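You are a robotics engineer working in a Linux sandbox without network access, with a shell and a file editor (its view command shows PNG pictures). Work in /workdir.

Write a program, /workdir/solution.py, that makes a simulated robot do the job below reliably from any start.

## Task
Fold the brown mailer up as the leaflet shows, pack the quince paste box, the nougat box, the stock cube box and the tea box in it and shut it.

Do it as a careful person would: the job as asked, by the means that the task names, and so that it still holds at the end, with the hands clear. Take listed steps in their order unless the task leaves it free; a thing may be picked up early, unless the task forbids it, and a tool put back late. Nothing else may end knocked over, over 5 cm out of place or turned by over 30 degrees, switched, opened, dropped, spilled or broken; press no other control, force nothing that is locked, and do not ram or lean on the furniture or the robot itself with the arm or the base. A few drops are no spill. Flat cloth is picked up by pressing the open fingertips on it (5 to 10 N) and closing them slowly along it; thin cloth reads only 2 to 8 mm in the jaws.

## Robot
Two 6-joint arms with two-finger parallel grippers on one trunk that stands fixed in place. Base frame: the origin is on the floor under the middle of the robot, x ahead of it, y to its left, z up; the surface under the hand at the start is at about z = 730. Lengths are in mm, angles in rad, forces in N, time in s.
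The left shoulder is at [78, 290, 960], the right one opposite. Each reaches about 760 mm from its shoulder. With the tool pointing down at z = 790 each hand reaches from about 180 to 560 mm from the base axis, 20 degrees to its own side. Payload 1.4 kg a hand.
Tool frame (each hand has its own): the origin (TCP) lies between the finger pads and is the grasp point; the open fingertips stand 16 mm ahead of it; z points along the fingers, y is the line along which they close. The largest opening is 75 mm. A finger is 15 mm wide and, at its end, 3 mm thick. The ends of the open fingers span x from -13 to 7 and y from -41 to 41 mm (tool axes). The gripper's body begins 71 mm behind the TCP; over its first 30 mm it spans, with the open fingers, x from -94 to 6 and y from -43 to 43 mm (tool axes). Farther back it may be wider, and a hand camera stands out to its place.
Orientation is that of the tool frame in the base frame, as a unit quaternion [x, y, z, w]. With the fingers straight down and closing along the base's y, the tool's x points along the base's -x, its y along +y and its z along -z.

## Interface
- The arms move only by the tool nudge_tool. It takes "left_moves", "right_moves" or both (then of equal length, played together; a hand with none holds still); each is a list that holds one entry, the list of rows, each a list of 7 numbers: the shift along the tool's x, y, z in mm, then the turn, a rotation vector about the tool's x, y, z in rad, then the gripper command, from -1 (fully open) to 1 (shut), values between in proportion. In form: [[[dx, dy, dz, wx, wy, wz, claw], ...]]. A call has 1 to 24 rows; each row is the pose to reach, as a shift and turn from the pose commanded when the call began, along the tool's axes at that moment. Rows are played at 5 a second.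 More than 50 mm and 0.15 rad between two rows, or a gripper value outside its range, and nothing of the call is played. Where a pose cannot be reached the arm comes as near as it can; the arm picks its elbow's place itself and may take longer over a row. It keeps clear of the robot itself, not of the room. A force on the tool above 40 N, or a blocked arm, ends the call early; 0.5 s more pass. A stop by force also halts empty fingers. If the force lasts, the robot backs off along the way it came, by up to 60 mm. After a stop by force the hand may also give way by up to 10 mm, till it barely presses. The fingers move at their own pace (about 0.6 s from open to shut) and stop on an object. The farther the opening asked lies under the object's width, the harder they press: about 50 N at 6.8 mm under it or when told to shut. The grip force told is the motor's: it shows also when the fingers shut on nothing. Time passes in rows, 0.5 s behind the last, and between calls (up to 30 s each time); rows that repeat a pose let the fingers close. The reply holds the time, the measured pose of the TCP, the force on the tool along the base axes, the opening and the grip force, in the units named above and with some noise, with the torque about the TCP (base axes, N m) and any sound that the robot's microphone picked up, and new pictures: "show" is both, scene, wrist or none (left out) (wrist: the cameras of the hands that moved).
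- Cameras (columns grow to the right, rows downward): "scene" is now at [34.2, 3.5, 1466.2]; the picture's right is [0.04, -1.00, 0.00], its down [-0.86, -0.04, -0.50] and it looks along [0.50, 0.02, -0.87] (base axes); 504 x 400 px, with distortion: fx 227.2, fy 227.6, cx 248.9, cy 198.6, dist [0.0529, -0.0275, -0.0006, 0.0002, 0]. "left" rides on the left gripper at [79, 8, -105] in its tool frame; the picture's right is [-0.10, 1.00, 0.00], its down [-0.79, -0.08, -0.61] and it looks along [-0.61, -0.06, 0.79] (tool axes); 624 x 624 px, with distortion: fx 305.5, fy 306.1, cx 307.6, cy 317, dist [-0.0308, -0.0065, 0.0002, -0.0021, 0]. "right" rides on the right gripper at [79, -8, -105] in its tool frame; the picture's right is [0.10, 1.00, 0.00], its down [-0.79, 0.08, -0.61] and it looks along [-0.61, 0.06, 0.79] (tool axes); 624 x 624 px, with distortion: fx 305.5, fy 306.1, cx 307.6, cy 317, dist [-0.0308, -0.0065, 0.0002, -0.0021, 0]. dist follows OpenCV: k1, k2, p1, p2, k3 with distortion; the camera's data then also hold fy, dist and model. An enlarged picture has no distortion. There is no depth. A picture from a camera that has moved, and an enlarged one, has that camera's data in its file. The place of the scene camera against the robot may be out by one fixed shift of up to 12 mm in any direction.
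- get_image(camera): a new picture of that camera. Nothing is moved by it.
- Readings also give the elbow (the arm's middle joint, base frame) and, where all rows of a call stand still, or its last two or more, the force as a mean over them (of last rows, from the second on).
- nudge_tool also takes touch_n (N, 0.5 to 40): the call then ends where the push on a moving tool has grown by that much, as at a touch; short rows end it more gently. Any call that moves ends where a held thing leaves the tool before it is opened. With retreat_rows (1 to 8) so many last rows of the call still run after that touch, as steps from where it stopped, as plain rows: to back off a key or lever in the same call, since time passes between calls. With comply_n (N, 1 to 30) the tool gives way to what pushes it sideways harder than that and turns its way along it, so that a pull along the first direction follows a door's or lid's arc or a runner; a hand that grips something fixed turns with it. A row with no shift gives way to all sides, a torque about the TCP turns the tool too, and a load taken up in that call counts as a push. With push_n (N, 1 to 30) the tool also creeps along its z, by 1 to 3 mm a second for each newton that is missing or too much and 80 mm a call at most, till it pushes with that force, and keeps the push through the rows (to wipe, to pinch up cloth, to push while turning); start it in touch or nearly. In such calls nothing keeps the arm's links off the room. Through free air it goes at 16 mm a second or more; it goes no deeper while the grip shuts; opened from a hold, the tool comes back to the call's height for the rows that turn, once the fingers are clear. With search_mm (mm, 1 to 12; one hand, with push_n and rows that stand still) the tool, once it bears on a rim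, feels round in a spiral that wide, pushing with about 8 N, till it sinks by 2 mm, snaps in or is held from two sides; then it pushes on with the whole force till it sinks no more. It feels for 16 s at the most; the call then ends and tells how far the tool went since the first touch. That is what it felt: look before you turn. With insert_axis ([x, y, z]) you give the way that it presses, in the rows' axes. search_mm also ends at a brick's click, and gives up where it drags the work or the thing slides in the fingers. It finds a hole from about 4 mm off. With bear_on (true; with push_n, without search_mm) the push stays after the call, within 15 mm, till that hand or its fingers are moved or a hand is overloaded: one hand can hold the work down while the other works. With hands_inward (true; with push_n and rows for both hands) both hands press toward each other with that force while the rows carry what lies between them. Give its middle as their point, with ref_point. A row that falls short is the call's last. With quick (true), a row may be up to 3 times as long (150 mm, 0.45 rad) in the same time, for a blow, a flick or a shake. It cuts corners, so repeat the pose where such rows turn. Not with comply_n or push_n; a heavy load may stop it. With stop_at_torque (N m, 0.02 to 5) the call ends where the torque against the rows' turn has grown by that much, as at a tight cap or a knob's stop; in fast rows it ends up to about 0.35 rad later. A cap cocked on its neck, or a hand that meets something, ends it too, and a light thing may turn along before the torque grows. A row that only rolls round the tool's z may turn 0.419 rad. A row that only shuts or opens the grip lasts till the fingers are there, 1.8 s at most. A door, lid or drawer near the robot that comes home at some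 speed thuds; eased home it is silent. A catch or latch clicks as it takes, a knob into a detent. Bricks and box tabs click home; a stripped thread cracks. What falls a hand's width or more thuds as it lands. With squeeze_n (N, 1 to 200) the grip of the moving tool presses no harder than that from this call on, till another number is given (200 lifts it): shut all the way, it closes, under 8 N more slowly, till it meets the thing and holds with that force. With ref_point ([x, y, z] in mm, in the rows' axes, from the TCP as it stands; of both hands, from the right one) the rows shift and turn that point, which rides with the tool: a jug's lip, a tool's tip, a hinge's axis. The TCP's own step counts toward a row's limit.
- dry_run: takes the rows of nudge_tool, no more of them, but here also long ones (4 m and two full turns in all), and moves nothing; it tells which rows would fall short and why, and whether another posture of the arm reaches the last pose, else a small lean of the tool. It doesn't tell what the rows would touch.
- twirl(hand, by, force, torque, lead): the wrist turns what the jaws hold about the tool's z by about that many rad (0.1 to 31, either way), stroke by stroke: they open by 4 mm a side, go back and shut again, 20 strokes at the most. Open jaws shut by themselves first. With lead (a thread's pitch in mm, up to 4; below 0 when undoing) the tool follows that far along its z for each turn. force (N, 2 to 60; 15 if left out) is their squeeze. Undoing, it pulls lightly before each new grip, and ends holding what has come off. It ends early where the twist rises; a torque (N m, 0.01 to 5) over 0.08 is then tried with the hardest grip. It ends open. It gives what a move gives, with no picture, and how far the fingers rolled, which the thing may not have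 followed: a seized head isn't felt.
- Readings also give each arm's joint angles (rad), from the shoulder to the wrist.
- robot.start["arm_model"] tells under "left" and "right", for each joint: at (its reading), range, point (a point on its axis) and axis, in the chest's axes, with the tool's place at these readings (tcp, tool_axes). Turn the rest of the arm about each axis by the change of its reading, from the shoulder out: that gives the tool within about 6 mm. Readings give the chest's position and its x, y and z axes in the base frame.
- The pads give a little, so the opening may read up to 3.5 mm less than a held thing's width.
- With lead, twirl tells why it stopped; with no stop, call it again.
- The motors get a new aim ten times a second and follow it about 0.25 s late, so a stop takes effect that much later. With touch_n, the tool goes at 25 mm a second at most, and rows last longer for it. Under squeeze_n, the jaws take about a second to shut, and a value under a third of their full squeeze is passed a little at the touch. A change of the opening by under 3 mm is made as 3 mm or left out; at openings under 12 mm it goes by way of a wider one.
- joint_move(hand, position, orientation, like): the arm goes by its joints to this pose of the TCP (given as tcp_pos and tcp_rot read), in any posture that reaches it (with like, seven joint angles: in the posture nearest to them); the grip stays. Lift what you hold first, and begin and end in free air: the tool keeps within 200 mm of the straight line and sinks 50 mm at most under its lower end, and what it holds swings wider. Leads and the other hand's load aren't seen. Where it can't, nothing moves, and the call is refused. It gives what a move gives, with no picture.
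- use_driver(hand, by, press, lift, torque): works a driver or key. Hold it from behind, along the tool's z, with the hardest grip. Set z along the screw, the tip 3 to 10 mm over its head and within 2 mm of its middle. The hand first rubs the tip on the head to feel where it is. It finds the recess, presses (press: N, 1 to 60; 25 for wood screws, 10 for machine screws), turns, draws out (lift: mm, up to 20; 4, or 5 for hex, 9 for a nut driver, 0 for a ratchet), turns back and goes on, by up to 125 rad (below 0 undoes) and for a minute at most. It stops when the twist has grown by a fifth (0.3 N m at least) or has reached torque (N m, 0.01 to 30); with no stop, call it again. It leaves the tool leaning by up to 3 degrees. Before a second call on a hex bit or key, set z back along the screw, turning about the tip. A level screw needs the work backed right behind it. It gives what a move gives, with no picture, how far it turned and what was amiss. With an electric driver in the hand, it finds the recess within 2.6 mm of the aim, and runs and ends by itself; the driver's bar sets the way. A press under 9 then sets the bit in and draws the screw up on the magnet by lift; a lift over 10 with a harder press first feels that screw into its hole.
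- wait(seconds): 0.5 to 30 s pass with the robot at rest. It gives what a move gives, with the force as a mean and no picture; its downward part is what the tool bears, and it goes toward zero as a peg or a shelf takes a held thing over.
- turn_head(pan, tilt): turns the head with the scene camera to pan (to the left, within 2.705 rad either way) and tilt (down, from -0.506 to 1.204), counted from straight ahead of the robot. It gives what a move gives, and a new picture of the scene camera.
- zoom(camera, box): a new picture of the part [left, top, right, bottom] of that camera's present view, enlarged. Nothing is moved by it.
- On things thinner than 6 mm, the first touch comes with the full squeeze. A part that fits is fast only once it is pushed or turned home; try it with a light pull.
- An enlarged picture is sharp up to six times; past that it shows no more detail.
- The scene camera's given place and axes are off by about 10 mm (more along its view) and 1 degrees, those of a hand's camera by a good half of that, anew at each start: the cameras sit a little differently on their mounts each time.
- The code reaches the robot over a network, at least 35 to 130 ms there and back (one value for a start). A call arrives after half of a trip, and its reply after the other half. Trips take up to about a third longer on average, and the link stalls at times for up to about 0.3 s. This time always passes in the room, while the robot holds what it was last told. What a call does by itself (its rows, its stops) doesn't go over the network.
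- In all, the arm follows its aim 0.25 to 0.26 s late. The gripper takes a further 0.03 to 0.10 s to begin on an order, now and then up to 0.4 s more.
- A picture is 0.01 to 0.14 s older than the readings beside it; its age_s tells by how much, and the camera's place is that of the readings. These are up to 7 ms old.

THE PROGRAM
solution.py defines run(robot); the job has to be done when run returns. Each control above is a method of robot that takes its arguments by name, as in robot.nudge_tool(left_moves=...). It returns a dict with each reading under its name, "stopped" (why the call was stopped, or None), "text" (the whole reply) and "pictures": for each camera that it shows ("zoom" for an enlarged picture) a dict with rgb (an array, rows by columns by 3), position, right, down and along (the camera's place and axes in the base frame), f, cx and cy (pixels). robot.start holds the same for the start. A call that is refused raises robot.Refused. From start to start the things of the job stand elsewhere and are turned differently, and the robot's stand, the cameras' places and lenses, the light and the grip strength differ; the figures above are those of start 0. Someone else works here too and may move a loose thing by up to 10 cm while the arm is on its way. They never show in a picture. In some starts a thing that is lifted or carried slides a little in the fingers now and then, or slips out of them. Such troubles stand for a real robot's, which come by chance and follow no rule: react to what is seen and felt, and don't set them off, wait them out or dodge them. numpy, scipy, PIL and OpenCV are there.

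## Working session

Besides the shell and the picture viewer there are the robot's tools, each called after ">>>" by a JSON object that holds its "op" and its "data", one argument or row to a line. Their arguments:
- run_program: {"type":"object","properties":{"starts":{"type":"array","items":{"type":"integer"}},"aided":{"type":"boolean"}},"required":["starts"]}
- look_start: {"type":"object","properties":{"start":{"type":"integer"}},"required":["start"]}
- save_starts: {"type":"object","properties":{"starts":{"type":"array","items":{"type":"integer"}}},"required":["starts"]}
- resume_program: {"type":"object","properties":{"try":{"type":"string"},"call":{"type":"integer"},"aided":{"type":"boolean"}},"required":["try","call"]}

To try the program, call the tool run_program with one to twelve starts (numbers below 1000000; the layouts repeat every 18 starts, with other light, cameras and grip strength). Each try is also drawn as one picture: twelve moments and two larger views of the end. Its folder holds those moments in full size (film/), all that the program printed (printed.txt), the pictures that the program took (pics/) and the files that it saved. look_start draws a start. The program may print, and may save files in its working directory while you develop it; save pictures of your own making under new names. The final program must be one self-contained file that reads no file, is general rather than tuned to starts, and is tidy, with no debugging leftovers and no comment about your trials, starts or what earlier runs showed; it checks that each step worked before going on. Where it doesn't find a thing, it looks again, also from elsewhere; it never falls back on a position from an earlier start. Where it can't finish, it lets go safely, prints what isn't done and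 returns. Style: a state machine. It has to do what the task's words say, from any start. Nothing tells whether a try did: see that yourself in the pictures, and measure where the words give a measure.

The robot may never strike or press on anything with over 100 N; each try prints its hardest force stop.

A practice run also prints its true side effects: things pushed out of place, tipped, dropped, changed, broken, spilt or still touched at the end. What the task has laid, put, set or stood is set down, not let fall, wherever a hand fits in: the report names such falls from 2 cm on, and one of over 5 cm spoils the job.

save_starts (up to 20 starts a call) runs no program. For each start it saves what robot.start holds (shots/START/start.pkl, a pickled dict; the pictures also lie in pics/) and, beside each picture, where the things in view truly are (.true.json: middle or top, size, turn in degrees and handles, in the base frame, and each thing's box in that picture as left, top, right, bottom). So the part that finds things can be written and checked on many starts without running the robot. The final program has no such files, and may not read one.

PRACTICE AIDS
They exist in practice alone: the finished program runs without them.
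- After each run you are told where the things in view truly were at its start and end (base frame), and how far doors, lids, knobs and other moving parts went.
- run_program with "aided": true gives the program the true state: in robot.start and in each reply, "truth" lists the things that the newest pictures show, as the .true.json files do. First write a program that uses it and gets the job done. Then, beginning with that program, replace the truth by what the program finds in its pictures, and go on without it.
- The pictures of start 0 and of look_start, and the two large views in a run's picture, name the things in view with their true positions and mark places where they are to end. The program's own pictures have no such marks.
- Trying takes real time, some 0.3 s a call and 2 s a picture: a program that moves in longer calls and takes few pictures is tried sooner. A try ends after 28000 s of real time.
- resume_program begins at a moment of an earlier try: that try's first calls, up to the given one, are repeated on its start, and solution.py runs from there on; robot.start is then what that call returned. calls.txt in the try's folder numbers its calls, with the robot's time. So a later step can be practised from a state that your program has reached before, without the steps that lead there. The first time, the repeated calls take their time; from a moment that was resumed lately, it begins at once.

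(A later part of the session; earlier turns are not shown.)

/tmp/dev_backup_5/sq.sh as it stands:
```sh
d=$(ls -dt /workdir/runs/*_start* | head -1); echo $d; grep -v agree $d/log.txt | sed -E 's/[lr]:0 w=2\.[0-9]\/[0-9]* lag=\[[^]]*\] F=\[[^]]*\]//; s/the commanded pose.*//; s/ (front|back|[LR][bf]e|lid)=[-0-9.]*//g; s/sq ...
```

```bash
cd /workdir/dev; cat h_poses.py; cat z_dev.py; cat ex2.sh res.sh sq.sh; cat /tmp/x.py
```

```text
# ---------------------------------------------------------------- tool poses on the mailer
# All are in the mailer's axes u, v, w and for work from its right side; angles are in degrees.

U = np.array([1.0, 0.0, 0.0])
TIP = (0, 0, 16)
SLACK = (0, 0, 0)


def touching(R, point, place):
    """The tool pose with orientation R that puts this point of the tool at the place."""
    return pose(R, np.array(place, float) - R @ np.array(point, float))


def tilted(azimuth, tilt, roll=0.0):
    """The tool pointing down, tilted toward the azimuth and then rolled about its own z."""
    return rot(np.array([sind(azimuth), -cosd(azimuth), 0]) * math.radians(tilt)) @ DOWN @ rot([0, 0, math.radians(roll)])


def facing(d, lean):
    """The tool pointing against the direction d, its tail and its camera leaning to the right."""
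    return axes(-d * cosd(lean) - U * sind(lean), x=U)


def from_side(pitch, yaw):
    """The tool coming from the right, pitched down, its tail swung toward the front by yaw, its camera in front."""
    return axes(np.array([-cosd(pitch), 0, -sind(pitch)]), x=np.array([0, -1.0, 0])) @ rot([0, -math.radians(yaw), 0])


def slope(angle):
    """The direction that rises toward the front by this angle."""
    return np.array([0, -cosd(angle), sind(angle)])


def swung(angle, r, off):
    """A point r along a flap that is folded by the angle and off behind it: how far out and how far in it lies."""
    return r * cosd(angle) + off * sind(angle), r * sind(angle) - off * cosd(angle)


def slot_key(v, lean, flip, du=0.0, w=-0.4):
    """One fingertip in a slot of the base."""
    R = axes(np.array([lean * sind(9), 0, -cosd(9)]), x=np.array([0, -flip, 0.0]))
    return touching(R, (0, -np.sign(R[2, 1]) * 8.4, 16), (91.7 + du, v, w))


def back_pin(w):
    """The shut fingertips over the flat back wall."""
    return touching(facing(slope(138), 0), TIP, (25, 75, w))


def front_edge(v, w):
    """One fingertip against the edge of the flat front wall."""
    R = facing(slope(80), 0)
    return touching(R, (0, -np.sign(R[2, 1]) * 25, 16), (35, v, w))


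def front_grip(angle, u, r=24, tilt=0):
    """The front wall pinched r from its crease; the angles of the wall and the base count from the table."""
    return touching(facing(slope(angle), 27), TIP, np.array([u, 56.5, 0]) + 113 * slope(tilt) + r * slope(angle))


def front_load(angle, force, moment=0, r=24):
    """The load at the pinch that brings this force and this folding moment to the front crease."""
    return np.r_[force, np.cross(-r * slope(angle), force) - moment * U]


def base_load(tilt, inward, lifting):
    """The force along the tilted base, toward the back crease, and across it."""
    return lifting * slope(tilt + 90) - inward * slope(tilt)


def prop_pose(angle, off=-6.5):
    """The shut fingertips on the inside of the back ear, to bend it backward: low down, or the wall would give instead."""
    out, inward = swung(angle, 44, off)
    R = from_side(37, np.interp(-angle, (60, 140), (0, -25)))
    return touching(R, (0, 0, 14), (95 + out, 60 - inward, np.interp(-angle, (0, 14, 50, 100), (7, 5, 5, 12))))


def ear_pose(end, wall, angle, off=6.5):
    """The shut fingertips on the outside of an ear of the back wall (end 1) or the front wall (end -1)."""
    out, inward = swung(angle, np.interp(angle, (-30, 20), (44, 38)), off)
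    if end > 0:
        R = from_side(np.interp(angle, (-60, 0), (40, 44)), np.interp(angle, (0, 150), (2, 35)))
    else:
        R = from_side(np.interp(angle, (0, 90), (50, 70)), np.interp(angle, (0, 150), (10, 25)))
    return touching(R, (0, 0, 14), (95 + out, end * (56.5 + 24 * cosd(wall) - inward * sind(wall)), 24 * sind(wall) + inward * cosd(wall)))


def ear_push(end, wall, angle):
    return np.array([-sind(angle), -end * cosd(angle) * sind(wall), cosd(angle) * cosd(wall)])


def inner_finger(R, opening):
    """The tip of that finger which is nearer to the middle of the mailer, or the upper one."""
    return 0, -np.sign(R[0, 1]) * (opening / 2 + 1.5), 15


def side_pose(outer, inner, opening=0):
    """One fingertip behind the inner wall; the angles of the outer and the inner wall count from flat."""
    out, up = swung(inner, np.interp(outer, (20, 70), (30, 16)), 3.5)
    u = 98.2 + 57.2 * cosd(outer) + 6.8 * cosd((outer + inner) / 2) + out
    w = 57.2 * sind(outer) + 6.8 * sind((outer + inner) / 2) + up
    R = from_side(np.clip(inner - 40, 35, 90), np.interp(inner, (0, 120), (10, 27)))
    return touching(R, inner_finger(R, opening), (u, -12, w))


def side_push(inner):
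    return np.array([-sind(inner), 0, cosd(inner)])


def side_lever(outer, lean, off=0):
    """The lower one of the open fingertips behind the outer wall, the other one leaning clear of its top."""
    R = from_side(outer - lean, 27)
    out, up = swung(outer, 46, 3 + off)
    return touching(R, np.multiply(inner_finger(R, 38), (1, -1, 1)), (98.2 + out, -12, up))


def side_fork(opening, w, tilt=0):
    """The fingers astride the side wall, the outer one against its top; tilted, the inner one leads at its foot."""
    return touching(from_side(90 + tilt, 27 - 0.7 * tilt), TIP, (100.5 - opening / 2 + (57 - w) * sind(tilt), -12, w))


def side_top(u, w):
    """The shut fingertips over the double wall."""
    return touching(from_side(90, 27), TIP, (u, 0, w))


def wing_pinch(angle, r=24):
    """A wing of the upright lid between the fingertips."""
    R = rot([0, 0, -math.radians(angle)]) @ axes(np.array([-cosd(35), 0, -sind(35)]), x=-UP)
    return touching(R, TIP, (87.1 + r * cosd(angle), 56.5 - r * sind(angle), 113 + 0.4 * (r - 24)))


def wing_pose(angle, opening=50, off=3.5, give=0.0, r=36):
    """The front fingertip behind a wing of the upright lid, the other one behind the lid."""
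    R = rot([0, 0, -math.radians(3)]) @ axes(np.array([-cosd(25), 0, -sind(25)]), x=-UP)
    out, inward = swung(angle, r, off)
    return touching(R, (0, -np.sign(R[1, 1]) * (opening / 2 + 1.5), 15), (87.1 + out, 56.5 - give - inward, 115))


def wing_push(angle):
    return np.array([-sind(angle), -cosd(angle), 0])


def on_lid(lid, back, off=HALF):
    """A point of the lid, so far back from the tuck's crease and off its middle plane; at angle 0 it is upright."""
    return np.array([0, 56.5, 57.3]) + (109.5 - back) * slope(90 - lid) + off * slope(180 - lid)


def on_tuck(lid, tuck, r, off=HALF):
    """A point of the tuck, r from its crease and off its middle plane."""
    return on_lid(lid, 0, 0) + r * slope(90 - lid - tuck) + off * slope(180 - lid - tuck)


def tuck_pinch(tuck, r=29):
    lid = -tuck / 22
    u = 5 + (r - 29) * math.tan(math.radians(27))
    return touching(facing(slope(90 - lid - tuck), 27), TIP, on_tuck(lid, tuck, r, 0) + u * U)


def tuck_load(tuck, moment, down, backward=0.0):
    return np.r_[0, backward, -down, np.cross(-29 * slope(90 - tuck), -down * UP) + moment * U]


def spanning(near, far):
    """The pose that puts the fingertips on these two points, and its opening."""
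    y = unit(far - near)
    return touching(facing(np.array([0, -y[2], y[1]]), 33), (4, 0, 16), (near + far) / 2), np.linalg.norm(far - near)


def springing(angle, peak):
    """The share of its full moment with which a crease pushes back at this angle, once it was folded to the peak."""
    return np.clip((angle - 0.57 * peak + 6) / (0.43 * peak + 6), 0, 1)


def corner_load(lid, tuck, near, far, on_near, on_far):
    """The load of two fingertips that press on the tuck and on the lid with these forces."""
    near_push, far_push = -on_near * slope(180 - lid - tuck), -on_far * slope(180 - lid)
    return np.r_[near_push + far_push, np.cross((near - far) / 2, near_push - far_push)]


def corner_press(lid, tuck, r, clear=0, off=0):
    """Pose, opening and load with one fingertip on the tuck and the other level with it, behind the lid or clear of it."""
    near, back = on_tuck(lid, tuck, r, HALF + off), min(66, -r * cosd(lid + tuck) / cosd(lid))
    far = on_lid(lid, back)
    far += (0, (far[2] - near[2]) * math.tan(math.radians(lid)) + clear, near[2] - far[2])
    on_near = 220 / r * springing(tuck, 86)
    on_far = 0 if clear else max(0, min(240, 17 * lid) - on_near * (r + 109.5 * cosd(tuck))) / (109.5 - back)
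    load = corner_load(lid, tuck, near, far, on_near, on_far)
    if clear:
        far[1] = max(far[1], near[1] + 46)
    return *spanning(near, far), load


def corner_cradle(lid, tuck, share=1.0, clear=0, rest=0):
    """Pose, opening and load with a fingertip on the tuck, with a share of the force that folds it, and one that bends the lid."""
    moment = 230 * np.clip((lid - rest) / max(13.5, 0.7 * rest), 0, 1)
    back = min(40, -34 * cosd(lid + tuck) / cosd(lid))
    near, far, on_near = on_tuck(lid, tuck, 34), on_lid(lid, back, HALF + clear), 210 / 34 * share
    on_far = max(0, moment - on_near * (34 + 109.5 * cosd(tuck))) / (109.5 - back)
    return *spanning(near, far), corner_load(lid, tuck, near, far, on_near, on_far)


def back_stop(v, w):
    """The shut fingertips behind the upright back wall."""
    return touching(facing(slope(103), 48), TIP, (6, v, w))


def lid_press(lid, pitch):
    """One fingertip on the lid, the other one swung round it by pitch."""
    far = on_lid(lid, 40)
    return spanning(far - 55 * slope(90 + pitch), far)[0]


LID_VIEW = touching(facing(UP, 42), TIP, (140, -10, 165))


def box_grasp(name, tilt, depth=14):
    """In the box's axes: the fingers across the box, the tail and the camera leaning toward -x by tilt."""
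    R = rot([0, -math.radians(tilt), 0]) @ DOWN
    return touching(R, TIP, (4 * sind(tilt), 0, BOXES[name][2] / 2 - depth + 6 * abs(sind(tilt))))


# ================================================================ development harness
import pickle, time, os, traceback
from PIL import Image
np.set_printoptions(precision=1, suppress=True, linewidth=190)
SHORT = {'front wall':'front','back wall':'back','lid':'lid','tuck flap':'tuck'}
for _h in SIDE:
    SHORT.update({_h+' outer wall':_h+' outer',_h+' wall top':_h+' top',_h+' inner wall':_h+' inner',_h+' lid wing':_h+' wing',_h+' front ear':_h+' front ear',_h+' back ear':_h+' back ear'})
def abbr(n): return n.replace('left ','L').replace('right ','R').replace('front ear','fe').replace('back ear','be')
LOG = open('log.txt', 'w')
def note(*a): print(*a, file=LOG, flush=True)
class Counted:
    def __init__(s, robot, n=0):
        s.r = robot; s.n = n; s.start = robot.start; s.Refused = robot.Refused; s.last = robot.start; s.time = 0; s.pics = []
    def __getattr__(s, name):
        f = getattr(s.r, name)
        def g(**k):
            s.n += 1
            r = f(**k); s.time = r.get('time', s.time)
            if r.get('truth') and r.get('pictures'): s.last = r
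            ex = [l for l in r['text'].split('\n') if not l.startswith(('left_','right_','time','chest','head','left joints','right joints','stops so far')) and l.strip() and name!='dry_run']
            if ex and name not in ('zoom','get_image'): note('   <%d>'%s.n, ' | '.join(ex)[:300])
            return r
        return g
def truth(reply):
    th = {t['name']: t for t in reply.get('truth', [])}
    return th, {SHORT[n[13:]]: t['now'] for n, t in th.items() if 'now' in t and n[13:] in SHORT}
def say(rig, tag=''):
    th, ang = truth(rig.robot.last); m = th.get('brown mailer', {})
    note(f'[{rig.robot.n}] {tag}', m.get('centre'), m.get('yaw'), m.get('tilt'), ' '.join(f'{abbr(n)}={a:.{DIG[0]}f}' for n, a in sorted(ang.items()) if abs(a) > 1.2))
def sketch(view, im, base=None, ang={}, col=(0,255,255)):
    for n, T in panel_poses(base, ang).items():
        P = np.array(PANELS[n][3], float); P = np.c_[P, np.zeros(len(P))]
        cv2.polylines(im, [np.round(view.project(carry(T, P)) * 8).astype('i4')], True, col, 1, cv2.LINE_AA, 3)
def keep(rig, im, tag):
    im = (255 * (im / 255.) ** .75).astype('u1'); im = cv2.resize(im, (int(400*im.shape[1]/im.shape[0]),400), interpolation=cv2.INTER_AREA)
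    cv2.putText(im, f'{rig.robot.n} {tag}', (4, 16), 0, .55, (255, 255, 0), 2); Image.fromarray(im).save(f'k{rig.robot.n:04d}_{tag.split()[0]}.jpg', quality=90)
def checkpoint(job, state):
    r = job.rig.robot; job.rig.robot = None; rep = job.rig.reply
    job.rig.reply = {k: v for k, v in rep.items() if k != 'pictures'}
    st = dict(job=dict(job.__dict__, rig=None, table=job.table and job.table.__dict__, hold=job.hold and tuple(job.hold)), rig=dict(job.rig.__dict__, arms=None), arms={h: dict(a.__dict__) for h, a in job.rig.arms.items()}, n=r.n, state=state)
    pickle.dump(st, open(f'ck{r.n:04d}_{state}.pkl', 'wb')); job.rig.robot = r; job.rig.reply = rep
def restore(robot, path):
    st = pickle.load(open(path, 'rb'))
    def mk(c, d): o = c.__new__(c); o.__dict__.update(d); return o
    job = Job.__new__(Job); job.rig = mk(Rig, st['rig']); job.rig.arms = {h: mk(Arm, d) for h, d in st['arms'].items()}
    rig = job.rig; job.__dict__.update(st['job']); job.rig = rig
    job.table = job.table and mk(Table, job.table); job.hold = job.hold and Hold(*job.hold)
    for k, v in dict(failures=Counter(), missed=Counter(), failed=None, taken_at=None, lid_rest=0, slides=0).items(): job.__dict__.setdefault(k, v)
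    job.rig.robot = Counted(robot, st['n']); return job, st['state']
STATE = ['']; DIG = [0]
def wrap_method(cls, name, after):
    f = getattr(cls, name)
    def g(self, *a, **k):
        r = f(self, *a, **k); after(self, r, *a, **k); return r
    setattr(cls, name, g)
def after_look(rig, v, *a):
    rig.robot.view = v; pickle.dump(dict(lens=v.lens, png=cv2.imencode('.png', v.rgb)[1], camera=v.camera, balls=v.balls), open(f'v{rig.robot.n:04d}.pkl', 'wb'))
wrap_method(Rig, 'hand_view', after_look)
wrap_method(Rig, 'look', after_look)
def after_locate(job, d, *loose):
    v = job.rig.robot.view; im = v.rgb.copy(); sketch(v, im, job.base, job.angles); keep(job.rig, im, STATE[0] + ' locate')
    say(job.rig, f'  locate {job.base[:2, 3]} turn {turn_of(job.base):.1f} d={d:.1f} share={SHARE[0]:.2f} ' + ' '.join(f'{k}={job.angles[k]:.0f}' for k in loose) + ' | true')
wrap_method(Bench, 'locate', after_locate)
_agreement = agreement
def agreement(view, base, angles):
    r = _agreement(view, base, angles); note(f'      agree {r:.3f}', base[:2, 3], ' '.join(f'{abbr(n)}={a:.0f}' for n, a in angles.items() if 'ear' not in n and 'wing' not in n)); return r
SHARE = [0]; _fit_mailer = fit_mailer
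def fit_mailer(*a, **k):
    r = _fit_mailer(*a, **k); SHARE[0] = r[2]; return r
_fit_box = fit_box
def fit_box(view, name, near):
    r = _fit_box(view, name, near); t = truth(RIG[0].robot.last)[0].get(name, {})
    note(f'[{RIG[0].robot.n}]   fit_box', name, None if r is None else (r[:3, 3], round(math.degrees(yaw_of(r)), 1)), '| true', t.get('centre'), t.get('yaw'), t.get('tilt'))
    if 'dist' in view.lens or r is None:
        im = view.rgb.copy()
        if r is not None:
            L, W, H = BOXES[name]; cv2.polylines(im, [view.project(carry(r, [(a*L/2, b*W/2, H/2) for a, b in ((1,1),(1,-1),(-1,-1),(-1,1))])).round().astype('i4')], True, (0,255,255), 1)
        keep(RIG[0], im, STATE[0] + ' box')
    return r
_calibrate = calibrate
def calibrate(arm, views):
    r = _calibrate(arm, views); note('   calibrate', arm.hand, len(views), r); return r
def after_play(rig, reply, *tracks, **k):
    moving = {t.arm.hand: len(t.rows) for t in tracks if t.rows}
    B = JOB[0].base[:3, :3] if JOB[0].base is not None else np.eye(3)
    note(f'[{rig.robot.n}]  ', [f for f in traceback.extract_stack() if f.name not in ('g', 'after_play', 'fine')][-1].name, ' '.join(f"{h[0]}:{moving.get(h, 0)} w={rig.width(h):.1f}/{reply[h + '_finger_force']:.0f} lag={(rig.lag(h) @ B).round().astype(int)} F={(np.array(reply[h + '_contact_force']) @ B).round().astype(int)}" for h in SIDE if h in moving or rig.arms[h].force.any()))
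    if STATE[0] in WATCH:
        job = JOB[0]; v = rig.look(corners(job.base, job.angles), 40); keep(rig, v.rgb, STATE[0] + ' watch'); say(rig, '  watch')
wrap_method(Rig, 'play', after_play)
_play = Rig.play
def fine(rig, *tracks, **k):
    n = FINE.get(STATE[0]); tracks = [t for t in tracks if t.rows]
    if not n: return _play(rig, *tracks, **k)
    for i in range(0, max(len(t.rows) for t in tracks), n):
        parts = [Track(t.arm) for t in tracks]
        for p, t in zip(parts, tracks): p.rows = t.rows[i:i + n] or t.rows[-1:]
        r = _play(rig, *parts, **k)
    return r
Rig.play = fine; FINE = {}
RIG = [None]; JOB = [None]; RESUME = None; STOP = None; WATCH = ()
def enter(job, state):
    STATE[0] = state; checkpoint(job, state); note(f'== {state} call {job.rig.robot.n} t={job.rig.robot.time:.0f} cpu={time.process_time():.0f}')
    if state == STOP: raise KeyboardInterrupt
for _s in STATES:
    def _mk(_s=_s, f=getattr(Job, _s)):
        def g(self):
            enter(self, _s)
            try: return f(self)
            except Exception as e:
                where = ','.join(f'{fr.name}:{fr.lineno}' for fr in traceback.extract_tb(e.__traceback__)[1:] if fr.name != 'g')
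                note('!!', _s, repr(e), where); print('!!', self.rig.robot.n, _s, str(e)[:110], where[-60:])
                if self.base is not None:
                    v = self.rig.look(corners(self.base, self.angles), 80); keep(self.rig, v.rgb, _s + ' FAIL'); say(self.rig, 'FAIL')
                raise
        return g
    setattr(Job, _s, _mk())
def run(robot):
    if RESUME: job, state = restore(robot, RESUME)
    else: job, state = Job(Counted(robot)), 'survey'
    RIG[0], JOB[0] = job.rig, job
    try: work(job, state)
    except KeyboardInterrupt: pass
    v = job.rig.look(corners(job.base, job.angles), 60); keep(job.rig, v.rgb, 'end'); say(job.rig, 'END'); note('time', job.rig.robot.time)
# ex2.sh RUN CKCALL 'settings' 'after'
f=$(ls /workdir/runs/$1/ck$(printf %04d $2)_*.pkl | tail -1)
echo "RESUME='$f'; $3" > /tmp/set.py; echo "$4" > /tmp/set2.py; sh /workdir/dev/build.sh z_dev.py /tmp/set.py /tmp/x.py /tmp/set2.py; echo $f
# res.sh RUN CALL 'python settings'
f=$(ls /workdir/runs/$1*/ck$(printf %04d $2)_*.pkl | tail -1)
echo "RESUME='$f'; $3" > /tmp/set.py; sh /workdir/dev/build.sh z_dev.py /tmp/set.py; echo $f
d=$(ls -dt /workdir/runs/*_start* | head -1); echo $d; grep -v agree $d/log.txt | sed -E 's/[lr]:0 w=2\.[0-9]\/[0-9]* (lag=\[[^]]*\]) F=\[[^]]*\]/H\1/; s/the commanded pose.*//; s/ (lid|[LR][bf]e|[LR]wing)=[-0-9.]*//g; s/ [LR][a-z]*=-?[0-9]\.[0-9]\b//g; s/squeeze_side//' | cut -c1-150
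_restore = restore
def restore(robot, path):
    job, state = _restore(robot, path); RIG[0], JOB[0] = job.rig, job; rig = job.rig
    if FIX:
        rig.reply = robot.start; job.locate('back', 'lid'); rig.anchor(*SIDE); rig.take_over()
        rig.play(job.holding(86, 13, 200).hold(1), job.track('right').line(side_pose(90, 104), force=1.9 * side_push(110)).hold(1)); job.locate('back', 'lid')
        if FIX > 1:
            rig.play(job.track('right').line(side_pose(80, 94), force=1.2 * side_push(110)).hold(1)); rig.play(job.holding(FIX, 13, 100).hold(1))
            rig.play(job.track('right').line(side_pose(90, 104), force=1.9 * side_push(110)).hold(1)); v = rig.look(corners(job.base, job.angles), 40); say(rig, 'low')
    return job, state
FIX = False
```

```bash
cd /workdir/dev; cat i_bench.py
```

```text
# ---------------------------------------------------------------- knowing where things are, and free ways between them

TABLE_TOP = [(x, y, TABLE) for x in (150, 800) for y in (-650, 650)]
BOX_GRIP, FULL_GRIP = 28, 200                       # the boxes do not bear the gripper's full force
WAYS_OFF = ((0, 0, 0, 70), (0, 0, 90, 0), (0, 90, 40, 30), (0, 40, 170, 0), (0, 190, 60, 0), (-70, 20, 60, 0))
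Hold = namedtuple("Hold", "hand side u r")          # a pinch on the front wall


def park_pose(hand):
    return pose(DOWN, (290, 470 * SIDE[hand], 960))


class Bench:
    """The things on the table as last seen, and moves of the hands among them."""

    def __init__(self, robot):
        self.rig, self.table = Rig(robot), None
        self.base, self.angles = None, {}           # the mailer's pose and the angles of its panels
        self.boxes, self.packed = {}, {}            # poses of the boxes on the table, and of those in the mailer in its axes
        self.loose, self.hold = (), None            # the panels whose angles may change by themselves
        self.taken_at = None                        # the pose of the tool where it last took up a box

    def frame(self, hand, side=None):
        """The mailer's axes for a hand that works from its own side, or from this one."""
        return Frame(self.base, side or -SIDE[hand])

    def track(self, hand, side=None):
        return self.rig.track(hand, self.frame(hand, side))

    def locate(self, *loose):
        """Finds the mailer and the angles of the loose panels anew; gives how far it is from where it was thought."""
        view, self.loose = self.rig.look(corners(self.base, self.angles), 15), loose
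        self.angles.update({"lid": 0} if "lid" in loose else {})
        found = fit_mailer(view, self.base, self.angles, loose)
        for back in self.angles["back"] + np.array([-9, 9]) if "back" in loose and found[2] < 0.88 else ():
            found = max(found, fit_mailer(view, self.base, {**self.angles, "back": min(back, 89)}, loose), key=lambda fit: fit[2])
        if found[2] < 0.72:
            view = self.rig.look(corners(self.base, self.angles), 110)
            rough = spot_mailer(view, self.base, self.angles) if self.angles else spot_blank(self.rig.look(TABLE_TOP))[0]
            view = self.rig.look(corners(rough, self.angles), 15)
            found = max(found, fit_mailer(view, rough, self.angles, loose), key=lambda fit: fit[2])
        if found[2] < 0.45:
            raise Trouble("the mailer is not seen as it should be")
        before = corners(self.base, self.angles)
        distance = np.linalg.norm(corners(found[0], self.angles) - before, axis=1).mean()
        self.base, self.angles = found[:2]
        if self.hold:
            frame = self.frame(self.hold.hand, self.hold.side)
            self.hold = self.hold._replace(u=carry(inv(frame.origin) @ self.rig.where(self.hold.hand), TIP)[0])
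        return distance

    def recognise(self, shapes, *loose):
        """Finds the mailer in that one of the shapes (changes to its angles) which agrees best with the picture."""
        shapes = [{**self.angles, **shape} for shape in shapes]
        view = self.rig.look(np.concatenate([corners(self.base, shape) for shape in shapes]), 100)
        starts = [(base, shape) for shape in shapes for base in (self.base, spot_mailer(view, self.base, shape))]
        self.base, self.angles, _ = best_fit(view, starts, loose)
        self.locate(*loose)

    def undisturbed(self):
        """Whether the mailer still stands where it was seen; if not, it is found anew."""
        before = self.base, self.angles, self.hold
        if self.locate(*self.loose) > 6:
            return False
        self.base, self.angles, self.hold = before
        return True

    def find_box(self, name):
        """Finds a box on the table: from the head, and failing that with the hand cameras from either side."""
        near = spot_box(self.rig.look(TABLE_TOP), name)
        box = None if near is None else fit_box(self.rig.look(near, 75), name, near)
        for hand, y in (("left", 200), ("right", -200), ("left", 430), ("right", -430)):
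            if box is None:
                self.rig.play(self.reach(hand, pose(tilted(0, 30), (330, y, 980)), 75).hold(2), show="wrist")
                view = self.rig.hand_view(hand)
                near = spot_box(view, name)
                box = None if near is None else fit_box(view, name, near)
                self.park(hand)
        if box is None:
            raise Trouble(f"the {name} is not found")
        self.boxes[name] = box

    def look_down(self, hand, point):
        """A picture of the hand's camera from straight above a point."""
        ways = [np.array([cosd(azimuth), -SIDE[hand] * sind(azimuth), 0]) for azimuth in (120, 150, 90, 180)]
        goals = [touching(axes(way * sind(20) - UP * cosd(20), x=way), self.rig.arms[hand].lens[:3, 3], (*point[:2], TABLE + 320))
                 for way in ways]
        self.rig.play(self.reach(hand, next((T for T in goals if self.reachable(hand, T)), goals[0]), 75).hold(2), show="wrist")
        return self.rig.hand_view(hand)

    def other_boxes(self, but=None):
        """The balls of each box whose place is known, but for this one."""
        boxes = {**self.boxes, **{name: self.base @ box for name, box in self.packed.items()}}
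        return [box_balls(name, box) for name, box in boxes.items() if name != but]

    def fits(self, hand, T, opening, name):
        """Whether the hand has room at this pose, where it works on a box."""
        arm = self.rig.arms[hand]
        balls = arm.balls(arm.solve(T)[0], opening)
        rooms = [room_between(balls, other) for other in self.other_boxes(name)]
        return min(room_to_panels(balls, panel_poses(self.base, self.angles)), *rooms, 0) > -3

    def room(self, arm, q, opening):
        """The clearance of an arm at these joints from all that is known to stand about."""
        balls, other = arm.balls(q, opening), self.rig.arms[OTHER[arm.hand]]
        return min(arm.body_room(q, opening), (balls[:, 2] - balls[:, 3]).min() - TABLE,
                   room_between(balls, other.balls(other.q, other.opening)) - 10,
                   self.table.before_leaflet(balls, balls[:, 3]),
                   room_to_panels(balls, panel_poses(self.base, self.angles)),
                   *[room_between(balls, box) + 10 for box in self.other_boxes()])

    def reachable(self, hand, *poses, opening=0, spare=0):
        """Whether the hand reaches all these poses, clear of the robot and the leaflet."""
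        arm = self.rig.arms[hand]
        for T in poses:
            q, miss = arm.solve(T)
            balls = arm.balls(q, opening)
            if miss > 1 or q[2] < BENT or arm.body_room(q, opening) < 22 + spare or self.table.before_leaflet(balls, balls[:, 3]) < 5:
                return False
        return True

    def reach(self, hand, goal, opening, frame=Frame()):
        """A track through free air to the pose."""
        arm, goal = self.rig.arms[hand], frame.pose(goal)
        end, wide = arm.joints_for(goal), max(opening, arm.opening)
        ends, known = [(q, self.room(arm, q, wide)) for q in (arm.q, end)], {}

        def lack(a, b):
            """By how much the way between two postures comes too close to something."""
            key = a.tobytes() + b.tobytes()
            if key not in known:
                known[key] = max(min(25, *[room - 3 + 25 * np.abs(q - at).max() for at, room in ends]) - self.room(arm, q, wide)
                                 for q in np.linspace(a, b, 2 + int(np.abs(b - a).max() / 0.08))[1:])
            return known[key]

        def ways_off(q):
            T = arm.tool(q)
            steps = [np.array([x, arm.side * y, z]) - T[:3, 2] * back for x, y, z, back in WAYS_OFF]
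            return [[]] + [[arm.solve(shifted(T, step), q)[0]] for step in steps]

        aside = [[]] + [[arm.solve(pose(tilted(0, 25), (x, arm.side * y, z)))[0]] for x, y, z in ((300, 330, 930), (330, 180, 1020))]
        leaving, coming = ways_off(arm.q), ways_off(end)
        paths = [[arm.q, *a, *m, *b, end] for a in leaving for m in aside for b in coming]
        best = (np.inf, None)
        for path in sorted(paths, key=lambda p: (np.abs(np.diff(p, axis=0)) * (2, 2, 2, 1, 1, 0.5)).max(1).sum() + 0.05 * len(p)):
            if all(lack(a, b) < best[0] for a, b in zip(path, path[1:])):
                best = max(lack(a, b) for a, b in zip(path, path[1:])), path
                if best[0] <= 0:
                    break
        if best[0] > 15:
            raise Trouble(f"the {hand} hand finds no free way to {goal[:3, 3].round()}")
        track, arm.trim = self.rig.track(hand, frame), np.zeros(6)
        for q in best[1][1:]:
            track.swing(q, opening)
        return track

    def approach(self, hand, goal, opening, side=None):
        """Brings the hand to a pose in the mailer's axes, and again if the mailer was moved meanwhile."""
        for _ in range(3):
            self.rig.play(self.reach(hand, goal, opening, self.frame(hand, side)))
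            if self.hold or self.undisturbed():
                return self.track(hand, side)
        raise Trouble("the mailer does not stay where it is")

    def park(self, *hands):
        for hand in hands:
            self.rig.play(self.reach(hand, park_pose(hand), 75), squeeze_n=FULL_GRIP)

    def free(self, hand):
        """Takes a hand out of whatever it was doing and parks it; a box that it still holds goes back to where it lay."""
        rig, arm = self.rig, self.rig.arms[hand]
        if len(arm.cargo) and rig.squeezes(hand):
            rig.play(self.reach(hand, shifted(self.taken_at, UP * 35), arm.opening), carrying=True)
            self.set_down(hand, self.taken_at)
        arm.cargo = np.zeros((0, 4))
        if self.hold and self.hold.hand == hand:
            self.hold = None
        if gap(arm.tool(), park_pose(hand))[0] > 40:
            wider = 75 if arm.tool()[2, 3] > TABLE + 85 else 16 if rig.width(hand) > 1 else 0
            track = rig.track(hand).hold(3, np.clip(rig.width(hand) + wider, 0, 75))
            if arm.body_room(arm.q, arm.opening) < 22:
                track.line(shifted(arm.tool(), (25, 0, 0)), step=12)
            tool = arm.tool(track.q)
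            backs = [shifted(tool, UP * up - tool[:3, 2] * back) for up, back in ((15, 60), (15, 30), (40, 0))]
            for back in [back for back in backs if self.reachable(hand, back)][:1]:
                track.line(back, step=12)
            rig.play(track)
        self.park(hand)

    def pinches(self, hand):
        return 1.0 < self.rig.width(hand) < 4.5

    def check_pinch(self, hand, what):
        if not self.pinches(hand):
            raise Trouble(f"the {hand} hand has missed the {what}")

    def holding(self, angle, down=0, moment=0, lift=0):
        """A track on which the holding hand keeps the front wall at this angle and presses the base down, or lifts it."""
        hand, side, u, r = self.hold
        track = self.rig.track(hand, Frame(shifted(self.base, UP * lift), side))
        return track.line(front_grip(angle, u, r), force=front_load(angle, -down * UP, moment, r), step=8)

    def take_hold(self, hand, place=None):
        """Pinches the front wall, above the boxes if there are any: on the hand's own side, or from a side at a given u."""
        tilt, r = max(self.angles.get("base", 0), 0), 41 if self.packed else 24
        side, u = place or (-SIDE[hand], 45 if self.packed else 56)
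        angle = self.angles["front"] + self.angles.get("base", 0)
        track = self.approach(hand, front_grip(angle, u, 85, tilt), 30 if self.packed else 40, side)
        self.rig.play(track.line(front_grip(angle, u, r, tilt), step=12).hold(1).hold(4, 0))
        self.check_pinch(hand, "front wall")
        self.hold = Hold(hand, side, u, r)
        self.rig.play(self.holding(89, 4, 100))
        self.angles.update(base=0, front=89)

    def let_go(self, angle):
        """Lets the front wall go at its resting angle and parks the hand."""
        hand, _, u, _ = self.hold
        self.rig.play(self.holding(angle).hold(3, 30).line(front_grip(angle, u, 90)))
        self.hold, self.angles["front"] = None, angle
        self.park(hand)

    def slide(self, hand, goals, lift, track=None):
        """Takes the mailer by the pinched front wall through these poses; the track has it lifted by so much already."""
        track = track or self.rig.track(hand)
        grip, track.frame = inv(shifted(self.base, UP * lift)) @ track.arm.tool(track.q), Frame()
        for goal in goals:
            distance, angle = gap(self.base, goal)
            for share in np.linspace(0, 1, 2 + int(max(distance / 20, angle / 0.08)))[1:]:
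                track.line(shifted(blend(self.base, goal, share), UP * lift) @ grip)
            self.base = goal
        self.rig.play(track.hold(1).line(self.base @ grip, step=4).hold(1))
        self.check_pinch(hand, "front wall")

    def bring(self, *goals):
        """Takes the mailer through these poses with the holding hand."""
        lift = 3 if self.packed else 8
        self.angles["front"] = 89
        self.slide(self.hold.hand, goals, lift, self.holding(89, lift=lift))

    def pick(self, name, hand, choose_grasp):
        """Lifts a box off the table, by the grasp in its axes that choose_grasp gives for its pose."""
        rig, width = self.rig, BOXES[name][1]
        for _ in range(3):
            box = self.boxes[name]
            grasp = choose_grasp(box)
            rig.play(self.reach(hand, shifted(box @ grasp, UP * 45), min(75, width + 28)).hold(2), show="wrist")
            seen = fit_box(rig.hand_view(hand), name, np.r_[box[:2, 3], TABLE])
            if seen is None:
                self.park(hand)
                self.find_box(name)
                continue
            self.boxes[name] = seen = like(seen, box)
            if gap(seen, box)[0] < 12 and gap(seen, box)[1] < 0.15:
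                break
        else:
            raise Trouble(f"the {name} is not where it was seen")
        self.take_up(name, hand, grasp)
        return grasp

    def take_up(self, name, hand, grasp):
        """Comes down on a box from close above it, grips it and lifts it."""
        rig, tool = self.rig, self.boxes[name] @ grasp
        track = rig.track(hand).line(shifted(tool, UP * 25), tool, step=12).hold(1)
        rig.play(track.hold(6, BOXES[name][1] - 7), squeeze_n=BOX_GRIP)
        self.check_grip(hand, name)
        del self.boxes[name]
        rig.arms[hand].cargo, self.taken_at = box_balls(name, inv(grasp)), tool
        rig.play(rig.track(hand).line(shifted(tool, UP * 35), step=15), carrying=True)

    def lay_down(self, name, hand, grasp, place):
        """Lays the carried box on the table and parks the hand."""
        rig, tool = self.rig, place @ grasp
        rig.play(self.reach(hand, shifted(tool, UP * 35), rig.arms[hand].opening), carrying=True)
        self.set_down(hand, tool)
        rig.play(rig.track(hand).hold(3, min(75, BOXES[name][1] + 24)).line(shifted(tool, UP * 45)))
        self.boxes[name] = place
        self.park(hand)

    def drag(self, name, hand, goal, above=35):
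        """Draws a box some way toward a point, with the shut fingertips on its top."""
        top = carry(self.boxes[name], (0, 0, BOXES[name][2] / 2))
        way = np.r_[goal[:2] - top[:2], 0]
        way *= min(1, 80 / np.linalg.norm(way))
        x, y, _ = top - self.rig.arms[hand].points[0]
        starts = [touching(tilted(math.degrees(math.atan2(y, x)), tilt, roll), TIP, top + UP * 5 * abs(sind(tilt)))
                  for roll in (0, 45, -45, 90, -90) for tilt in (0, 25, -25, 45, -45, 58)]
        start = next((T for T in starts if self.reachable(hand, *[shifted(T, d + UP * h) for d in (0, way) for h in (0, above)])
                      and all(self.fits(hand, shifted(T, d), 0, name) for d in (0, way))), None)
        if start is None:
            raise Trouble(f"the {name} is out of reach")
        track = self.reach(hand, shifted(start, UP * above), 0).line(shifted(start, UP * 8), step=8).line(start, step=3).press(-5 * UP)
        self.rig.play(track.line(shifted(start, way), step=6).hold(2).press(SLACK).line(shifted(start, way + UP * above)))
        self.boxes[name] = shifted(self.boxes[name], way)
        self.park(hand)

    def check_grip(self, hand, name):
        if not self.rig.squeezes(hand) or abs(self.rig.width(hand) - BOXES[name][1]) > 6.5:
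            raise Trouble(f"the {name} is not between the fingers")

    def set_down(self, hand, tool, way=(12 * UP,)):
        """Lowers the carried box, by way of these shifts from it, till the tool has this pose."""
        first, *others = [shifted(tool, d) for d in way]
        self.rig.play(self.rig.track(hand).line(first, step=12).hold(1).line(*others, tool, step=4).hold(2), carrying=True)
        if self.rig.lag(hand)[2] > 10:
            raise Trouble("the box has landed on something")
        self.rig.arms[hand].cargo = np.zeros((0, 4))
```

```bash
cd /workdir; ls -d runs/15[5-9]* runs/16*; grep -v agree runs/156_start210/log.txt | sed -n '/== prop/,/== catch_side/p' | cut -c1-210 | head -80
```

```text
runs/155_start209
runs/155_start210
runs/155_start211
runs/155_start212
runs/155_start213
runs/155_start214
runs/156_start210
runs/157_start210
runs/158_start210
runs/159_start210
runs/160_start210
runs/161_start210
runs/162_start207
runs/163_start210
runs/164_start210
runs/165_start210
runs/166_start210
runs/167_start210
runs/168_start210
== prop call 129 t=266 cpu=14
[130]   slide r:23 w=2.2/58 lag=[-1  1  4] F=[0 0 5]
[131]   prop r:6 w=2.2/58 lag=[-1 -5  0] F=[ 0 -1 12]
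[132]   locate [ 440.7 -105.8] turn 35.3 d=4.4 share=0.84 back=64 lid=1 | true [442.0, -103.0, 732.0] -53.0 0 back=64 front=60
[133]   approach l:16 w=0.0/40 lag=[2 1 2] F=[-1  0  2] r:0 w=2.2/58 lag=[-1 -5 -1] F=[-1 -2 13]
[135]   prop l:24 w=0.0/40 lag=[-1 -1 -3] F=[ 1  0 -2] r:0 w=2.2/58 lag=[ 0 -3 -1] F=[-1 -1 11]
[136]   park l:16 w=75.1/0 lag=[-3 -1 -2] F=[0 3 0] r:0 w=2.2/58 lag=[ 0 -3 -1] F=[ 0 -1 11]
[137]   let_go r:7 w=30.3/0 lag=[-1 -1  0] F=[-1  1 -1]
[138]   park r:14 w=75.1/0 lag=[-1 -1 -1] F=[-4 -2 -1]
[139]   locate [ 448.5 -105. ] turn 33.3 d=9.0 share=0.84 base=-4 back=73 lid=-0 | true [449.0, -102.0, 736.0] -55.0 4 front=62
== ears call 139 t=295 cpu=15
[141]   approach l:25 w=40.0/0 lag=[-1 -1 -1] F=[ 0 -1  1]
[144]   locate [ 448.3 -104.4] turn 33.3 d=0.6 share=0.71 base=-4 back=73 lid=-1 | true [449.0, -102.0, 736.0] -55.0 4 back=69 front=62 Lbe=-78
[145]   take_hold l:11 w=2.2/58 lag=[-1 -1  0] F=[-2  0  2]
[146]   take_hold l:5 w=2.2/58 lag=[ 1 -1 -1] F=[-1  0  3]
[147]   slide l:14 w=2.2/58 lag=[1 0 2] F=[1 0 1]
[148]   ears l:2 w=2.2/58 lag=[-3 -2 -1] F=[ 1  0 11]
[149]   locate [425.1  -1.7] turn 0.1 d=1.7 share=0.87 back=78 lid=1 | true [423.0, 2.0, 733.0] -89.0 2 back=78 front=90 Lbe=-65
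[150]   approach l:0 w=2.2/58 lag=[-3 -2 -1] F=[ 1 -1 10] r:11 w=0.0/40 lag=[-2 -1  1] F=[-1 -6  1]
[152]   fold_ear l:0 w=2.2/58 lag=[-3 -1 -2] F=[ 0 -1 11] r:28 w=0.0/41 lag=[ 1  1 -1] F=[ 0  2 -2]
[153]   approach l:0 w=2.2/58 lag=[-3 -1 -2] F=[ 0  0 12] r:4 w=0.0/40 lag=[-1 -2 -1] F=[ 0  3 -1]
[155]   fold_ear l:0 w=2.2/58 lag=[-3 -1 -2] F=[ 0  0 13] r:27 w=0.0/40 lag=[-1  0 -1] F=[ 0  0 -2]
[156]   locate [427.2  -0.1] turn 1.3 d=3.9 share=0.59 back=73 lid=2 | true [425.0, 4.0, 734.0] -87.0 3 back=75 front=91 Rbe=88 Rfe=85
== raise_side call 156 t=330 cpu=16
[157]   raise_side l:5 w=2.2/58 lag=[ 0 -1 -2] F=[ 1  2 -2] r:9 w=0.0/40 lag=[ 0 -1  0] F=[ 0 -3  2]
[158]   raise_side r:6 w=0.0/40 lag=[ 5  1 -2] F=[ 3  1 -1]
[159]   raise_side l:9 w=2.2/58 lag=[-7 -4 -2] F=[-3  0 16] r:4 w=0.0/40 lag=[ 6  5 -3] F=[3 2 0]
[160]   locate [428.1  12.4] turn 3.5 d=14.5 share=0.82 right outer=11 right inner=8 back=76 lid=2 | true [426.0, 15.0, 733.0] -85.0 2 back=77 front=84 Rbe=87 Rfe=85 Rinner=8 Router=8 Rtop=9
[161]   stand_side l:0 w=2.2/58 lag=[-8 -4 -2] F=[-2 -1 17] r:15 w=0.0/40 lag=[ 0 -1 -2] F=[ 3 -1 -2]
[162]   stand_side l:2 w=2.2/58 lag=[-1 -2 -2] F=[-1 -1 13] r:0 w=0.0/40 lag=[ 0 -1 -2] F=[2 0 0]
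[163]   locate [428.1  12.1] turn 3.5 d=0.3 share=0.74 back=78 lid=2 | true [426.0, 15.0, 733.0] -85.0 1 front=87 Rbe=90 Rfe=90 Rinner=3 Router=90 Rtop=5
== roll_side call 163 t=343 cpu=17
[164]   straddle_side l:0 w=2.2/59 lag=[-2 -2 -2] F=[-1 -1 14] r:24 w=30.3/0 lag=[  2 -11 -10] F=[ 1 -2  3]
== squeeze_side call 164 t=349 cpu=17
[165]   squeeze_side l:0 w=2.2/58 lag=[-2 -2 -2] F=[-1 -2 13] r:4 w=24.8/1 lag=[ 0 -9 -1] F=[ 1 -3  1]
[166]   squeeze_side l:0 w=2.2/58 lag=[-1 -1 -2] F=[ 1  0 13] r:10 w=18.1/16 lag=[-6 -3  3] F=[ 1 -2  2]
   <167> heard: click, click
[167]   squeeze_side l:0 w=2.2/58 lag=[10  0 -2] F=[ 0  0 12] r:17 w=12.6/9 lag=[ 10 -10 -12] F=[ 3  2 -6]
[168]   squeeze_side l:0 w=2.2/58 lag=[ 9 -1 -2] F=[ 3  1 11] r:5 w=30.3/0 lag=[ 3 -3 -3] F=[-1  1 -1]
[169]   park l:0 w=2.2/58 lag=[ 9 -1 -2] F=[ 3  1 12] r:14 w=75.1/0 lag=[-2  0 -1] F=[ 0  0 -2]
[171]   locate [429.1   0.9] turn 3.0 d=0.2 share=1.00 right outer=89 back=86 lid=2 | true [427.0, 3.0, 734.0] -86.0 1 back=88 front=88 Lbe=-59 Louter=1 lid=-1 Rfe=90
[172]   locate [429.2   0. ] turn 3.1 d=0.8 share=0.95 back=86 lid=3 | true [427.0, 3.0, 733.0] -86.0 1 back=88 front=88 Lbe=-59 Louter=1 lid=-1 Rfe=90
== lock_side call 172 t=364 cpu=18
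[173]   approach l:0 w=2.2/58 lag=[ 8 -1 -2] F=[ 4  0 11] r:14 w=0.0/45 lag=[ 1  0 -1] F=[ 2 -3  2]
[174]   lock_side l:0 w=2.2/58 lag=[ 8 -1 -2] F=[ 2  1 11] r:4 w=0.0/45 lag=[0 0 0] F=[ 1 -1  2]
[175]   lock_side l:0 w=2.2/58 lag=[ 8 -1 -2] F=[ 2  1 10] r:8 w=0.0/44 lag=[ 0 -3  0] F=[ 1 -3  8]
[176]   lock_side l:0 w=2.2/58 lag=[ 8 -1 -2] F=[ 2  0 10] r:12 w=0.0/45 lag=[ 3 -3 -2] F=[ 0  1 -2]
[177]   lock_side l:0 w=2.2/58 lag=[ 8 -1 -2] F=[ 2  1 12] r:4 w=0.0/45 lag=[1 1 2] F=[ 1 -2  1]
[178]   lock_side l:0 w=2.2/58 lag=[ 8 -1 -2] F=[ 3  3 10] r:8 w=0.0/44 lag=[ 1 -5  0] F=[ 1 -1  9]
[179]   lock_side l:0 w=2.2/58 lag=[ 8 -1 -2] F=[ 2  1 10] r:12 w=0.0/44 lag=[ 2 -4 -4] F=[ 0  0 -2]
[180]   lock_side l:0 w=2.2/58 lag=[ 8 -1 -2] F=[ 1  0 12] r:4 w=0.0/45 lag=[-2  1  1] F=[-1 -1  1]
[181]   lock_side l:0 w=2.2/58 lag=[ 8 -1 -2] F=[ 2  1 10] r:8 w=0.0/45 lag=[ 1 -5  0] F=[ 2 -2  8]
[182]   lock_side l:0 w=2.2/58 lag=[ 8 -1 -2] F=[ 1 -1 12] r:12 w=0.0/44 lag=[ 2 -5 -4] F=[-1  0 -2]
[183]   lock_side l:0 w=2.2/59 lag=[ 8 -1 -2] F=[ 1  1 12] r:4 w=0.0/45 lag=[ 0 -3  0] F=[ 1 -2  1]
[184]   lock_side l:0 w=2.2/58 lag=[ 8 -1 -2] F=[ 2  0 11] r:8 w=0.0/44 lag=[ 1 -5 -2] F=[ 0 -3  8]
[185]   lock_side l:0 w=2.2/58 lag=[ 8 -1 -2] F=[ 2  0 13] r:4 w=0.0/45 lag=[ 2 -1 -3] F=[ 0 -1 -2]
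[186]   park l:0 w=2.2/58 lag=[ 8 -1 -3] F=[ 0  1 12] r:14 w=74.4/0 lag=[-1  1 -1] F=[0 1 0]
[188]   locate [428.    1.9] turn 2.9 d=0.3 share=1.00 right outer=89 back=87 lid=1 | true [427.0, 4.0, 732.0] -86.0 0 back=88 front=87 Lbe=-59 Rfe=90
[189]   let_go l:7 w=30.3/0 lag=[ 2 -3  0] F=[ 0  2 -3]
[190]   park l:19 w=74.7/0 lag=[ 1 -1  0] F=[ 2 -2 -2]
[191]   locate [428.1   1.8] turn 2.9 d=0.2 share=0.95 back=88 lid=-0 | true [426.0, 5.0, 731.0] -86.0 0 Rfe=90 Router=90 Rtop=93
== ears call 191 t=407 cpu=20
[192]   approach r:15 w=39.6/0 lag=[-1  0  2] F=[0 0 2]
[193]   locate [428.    1.9] turn 2.8 d=0.2 share=0.93 back=89 lid=-1 | true [426.0, 5.0, 731.0] -86.0 0 back=88 front=87 Rbe=90 Rfe=90 Rinner=87 Router=90 Rtop=93
[194]   take_hold r:11 w=2.2/58 lag=[ 1 -1  0] F=[0 0 1]
[195]   take_hold r:1 w=2.2/58 lag=[ 1 -1 -1] F=[ 1 -2  2]
[196]   slide r:7 w=2.2/59 lag=[ 2 -1  0] F=[0 0 1]
[197]   ears r:2 w=2.2/58 lag=[ 3 -2 -3] F=[ 0  0 13]
[198]   locate [424.8  -0.7] turn 7.6 d=1.1 share=0.93 back=89 lid=-1 | true [423.0, 2.0, 731.0] -81.0 0 back=88 front=89 Rbe=90 Rfe=90 Rinner=87 Router=90 Rtop=93
[199]   approach l:12 w=0.0/44 lag=[ 2 -1  1] F=[-1  0  0] r:0 w=2.2/58 lag=[ 3 -2 -3] F=[-1  1 12]
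[201]   fold_ear l:33 w=0.0/44 lag=[ 0 -2 -1] F=[ 0  0 -2] r:0 w=2.2/58 lag=[ 3 -1 -2] F=[ 0  0 13]
[202]   approach l:3 w=0.0/43 lag=[ 0 -1 -1] F=[1 2 0] r:0 w=2.2/58 lag=[ 3 -1 -2] F=[ 1  1 14]
[204]   fold_ear l:27 w=0.0/44 lag=[-1 -2  0] F=[ 0  4 -1] r:0 w=2.2/58 lag=[ 4 -2 -3] F=[ 1  0 14]
[205]   locate [428.7  -4.8] turn 5.7 d=7.1 share=0.95 back=88 lid=0 | true [427.0, -2.0, 731.0] -83.0 0 front=89 Lfe=84 Rbe=90 Rfe=90 Rinner=87 Router=90 Rtop=93
== raise_side call 205 t=438 cpu=21
[206]   raise_side l:9 w=0.0/44 lag=[0 1 0] F=[0 0 2] r:5 w=2.2/58 lag=[ 1 -3 -2] F=[ 0  0 -2]
[207]   raise_side l:6 w=0.0/44 lag=[-1 -2 -2] F=[-2  2 -2]
[208]   raise_side l:4 w=0.0/44 lag=[-2 -3 -4] F=[-2  1 -2] r:9 w=2.2/58 lag=[ 4 -5 -3] F=[ 0  1 16]
[209]   locate [425.9  -9.3] turn 5.5 d=5.3 share=0.86 left outer=17 left inner=4 back=87 lid=3 | true [425.0, -6.0, 733.0] -83.0 2 front=90 Lfe=84 Linner=8 Louter=14 Ltop=8 Rbe=90 Rfe=90 Rinner=87 Router=90 Rt
[210]   stand_side l:15 w=0.0/44 lag=[-1 -1 -1] F=[-3 -1 -1] r:0 w=2.2/58 lag=[ 4 -6 -3] F=[ 1  1 16]
```

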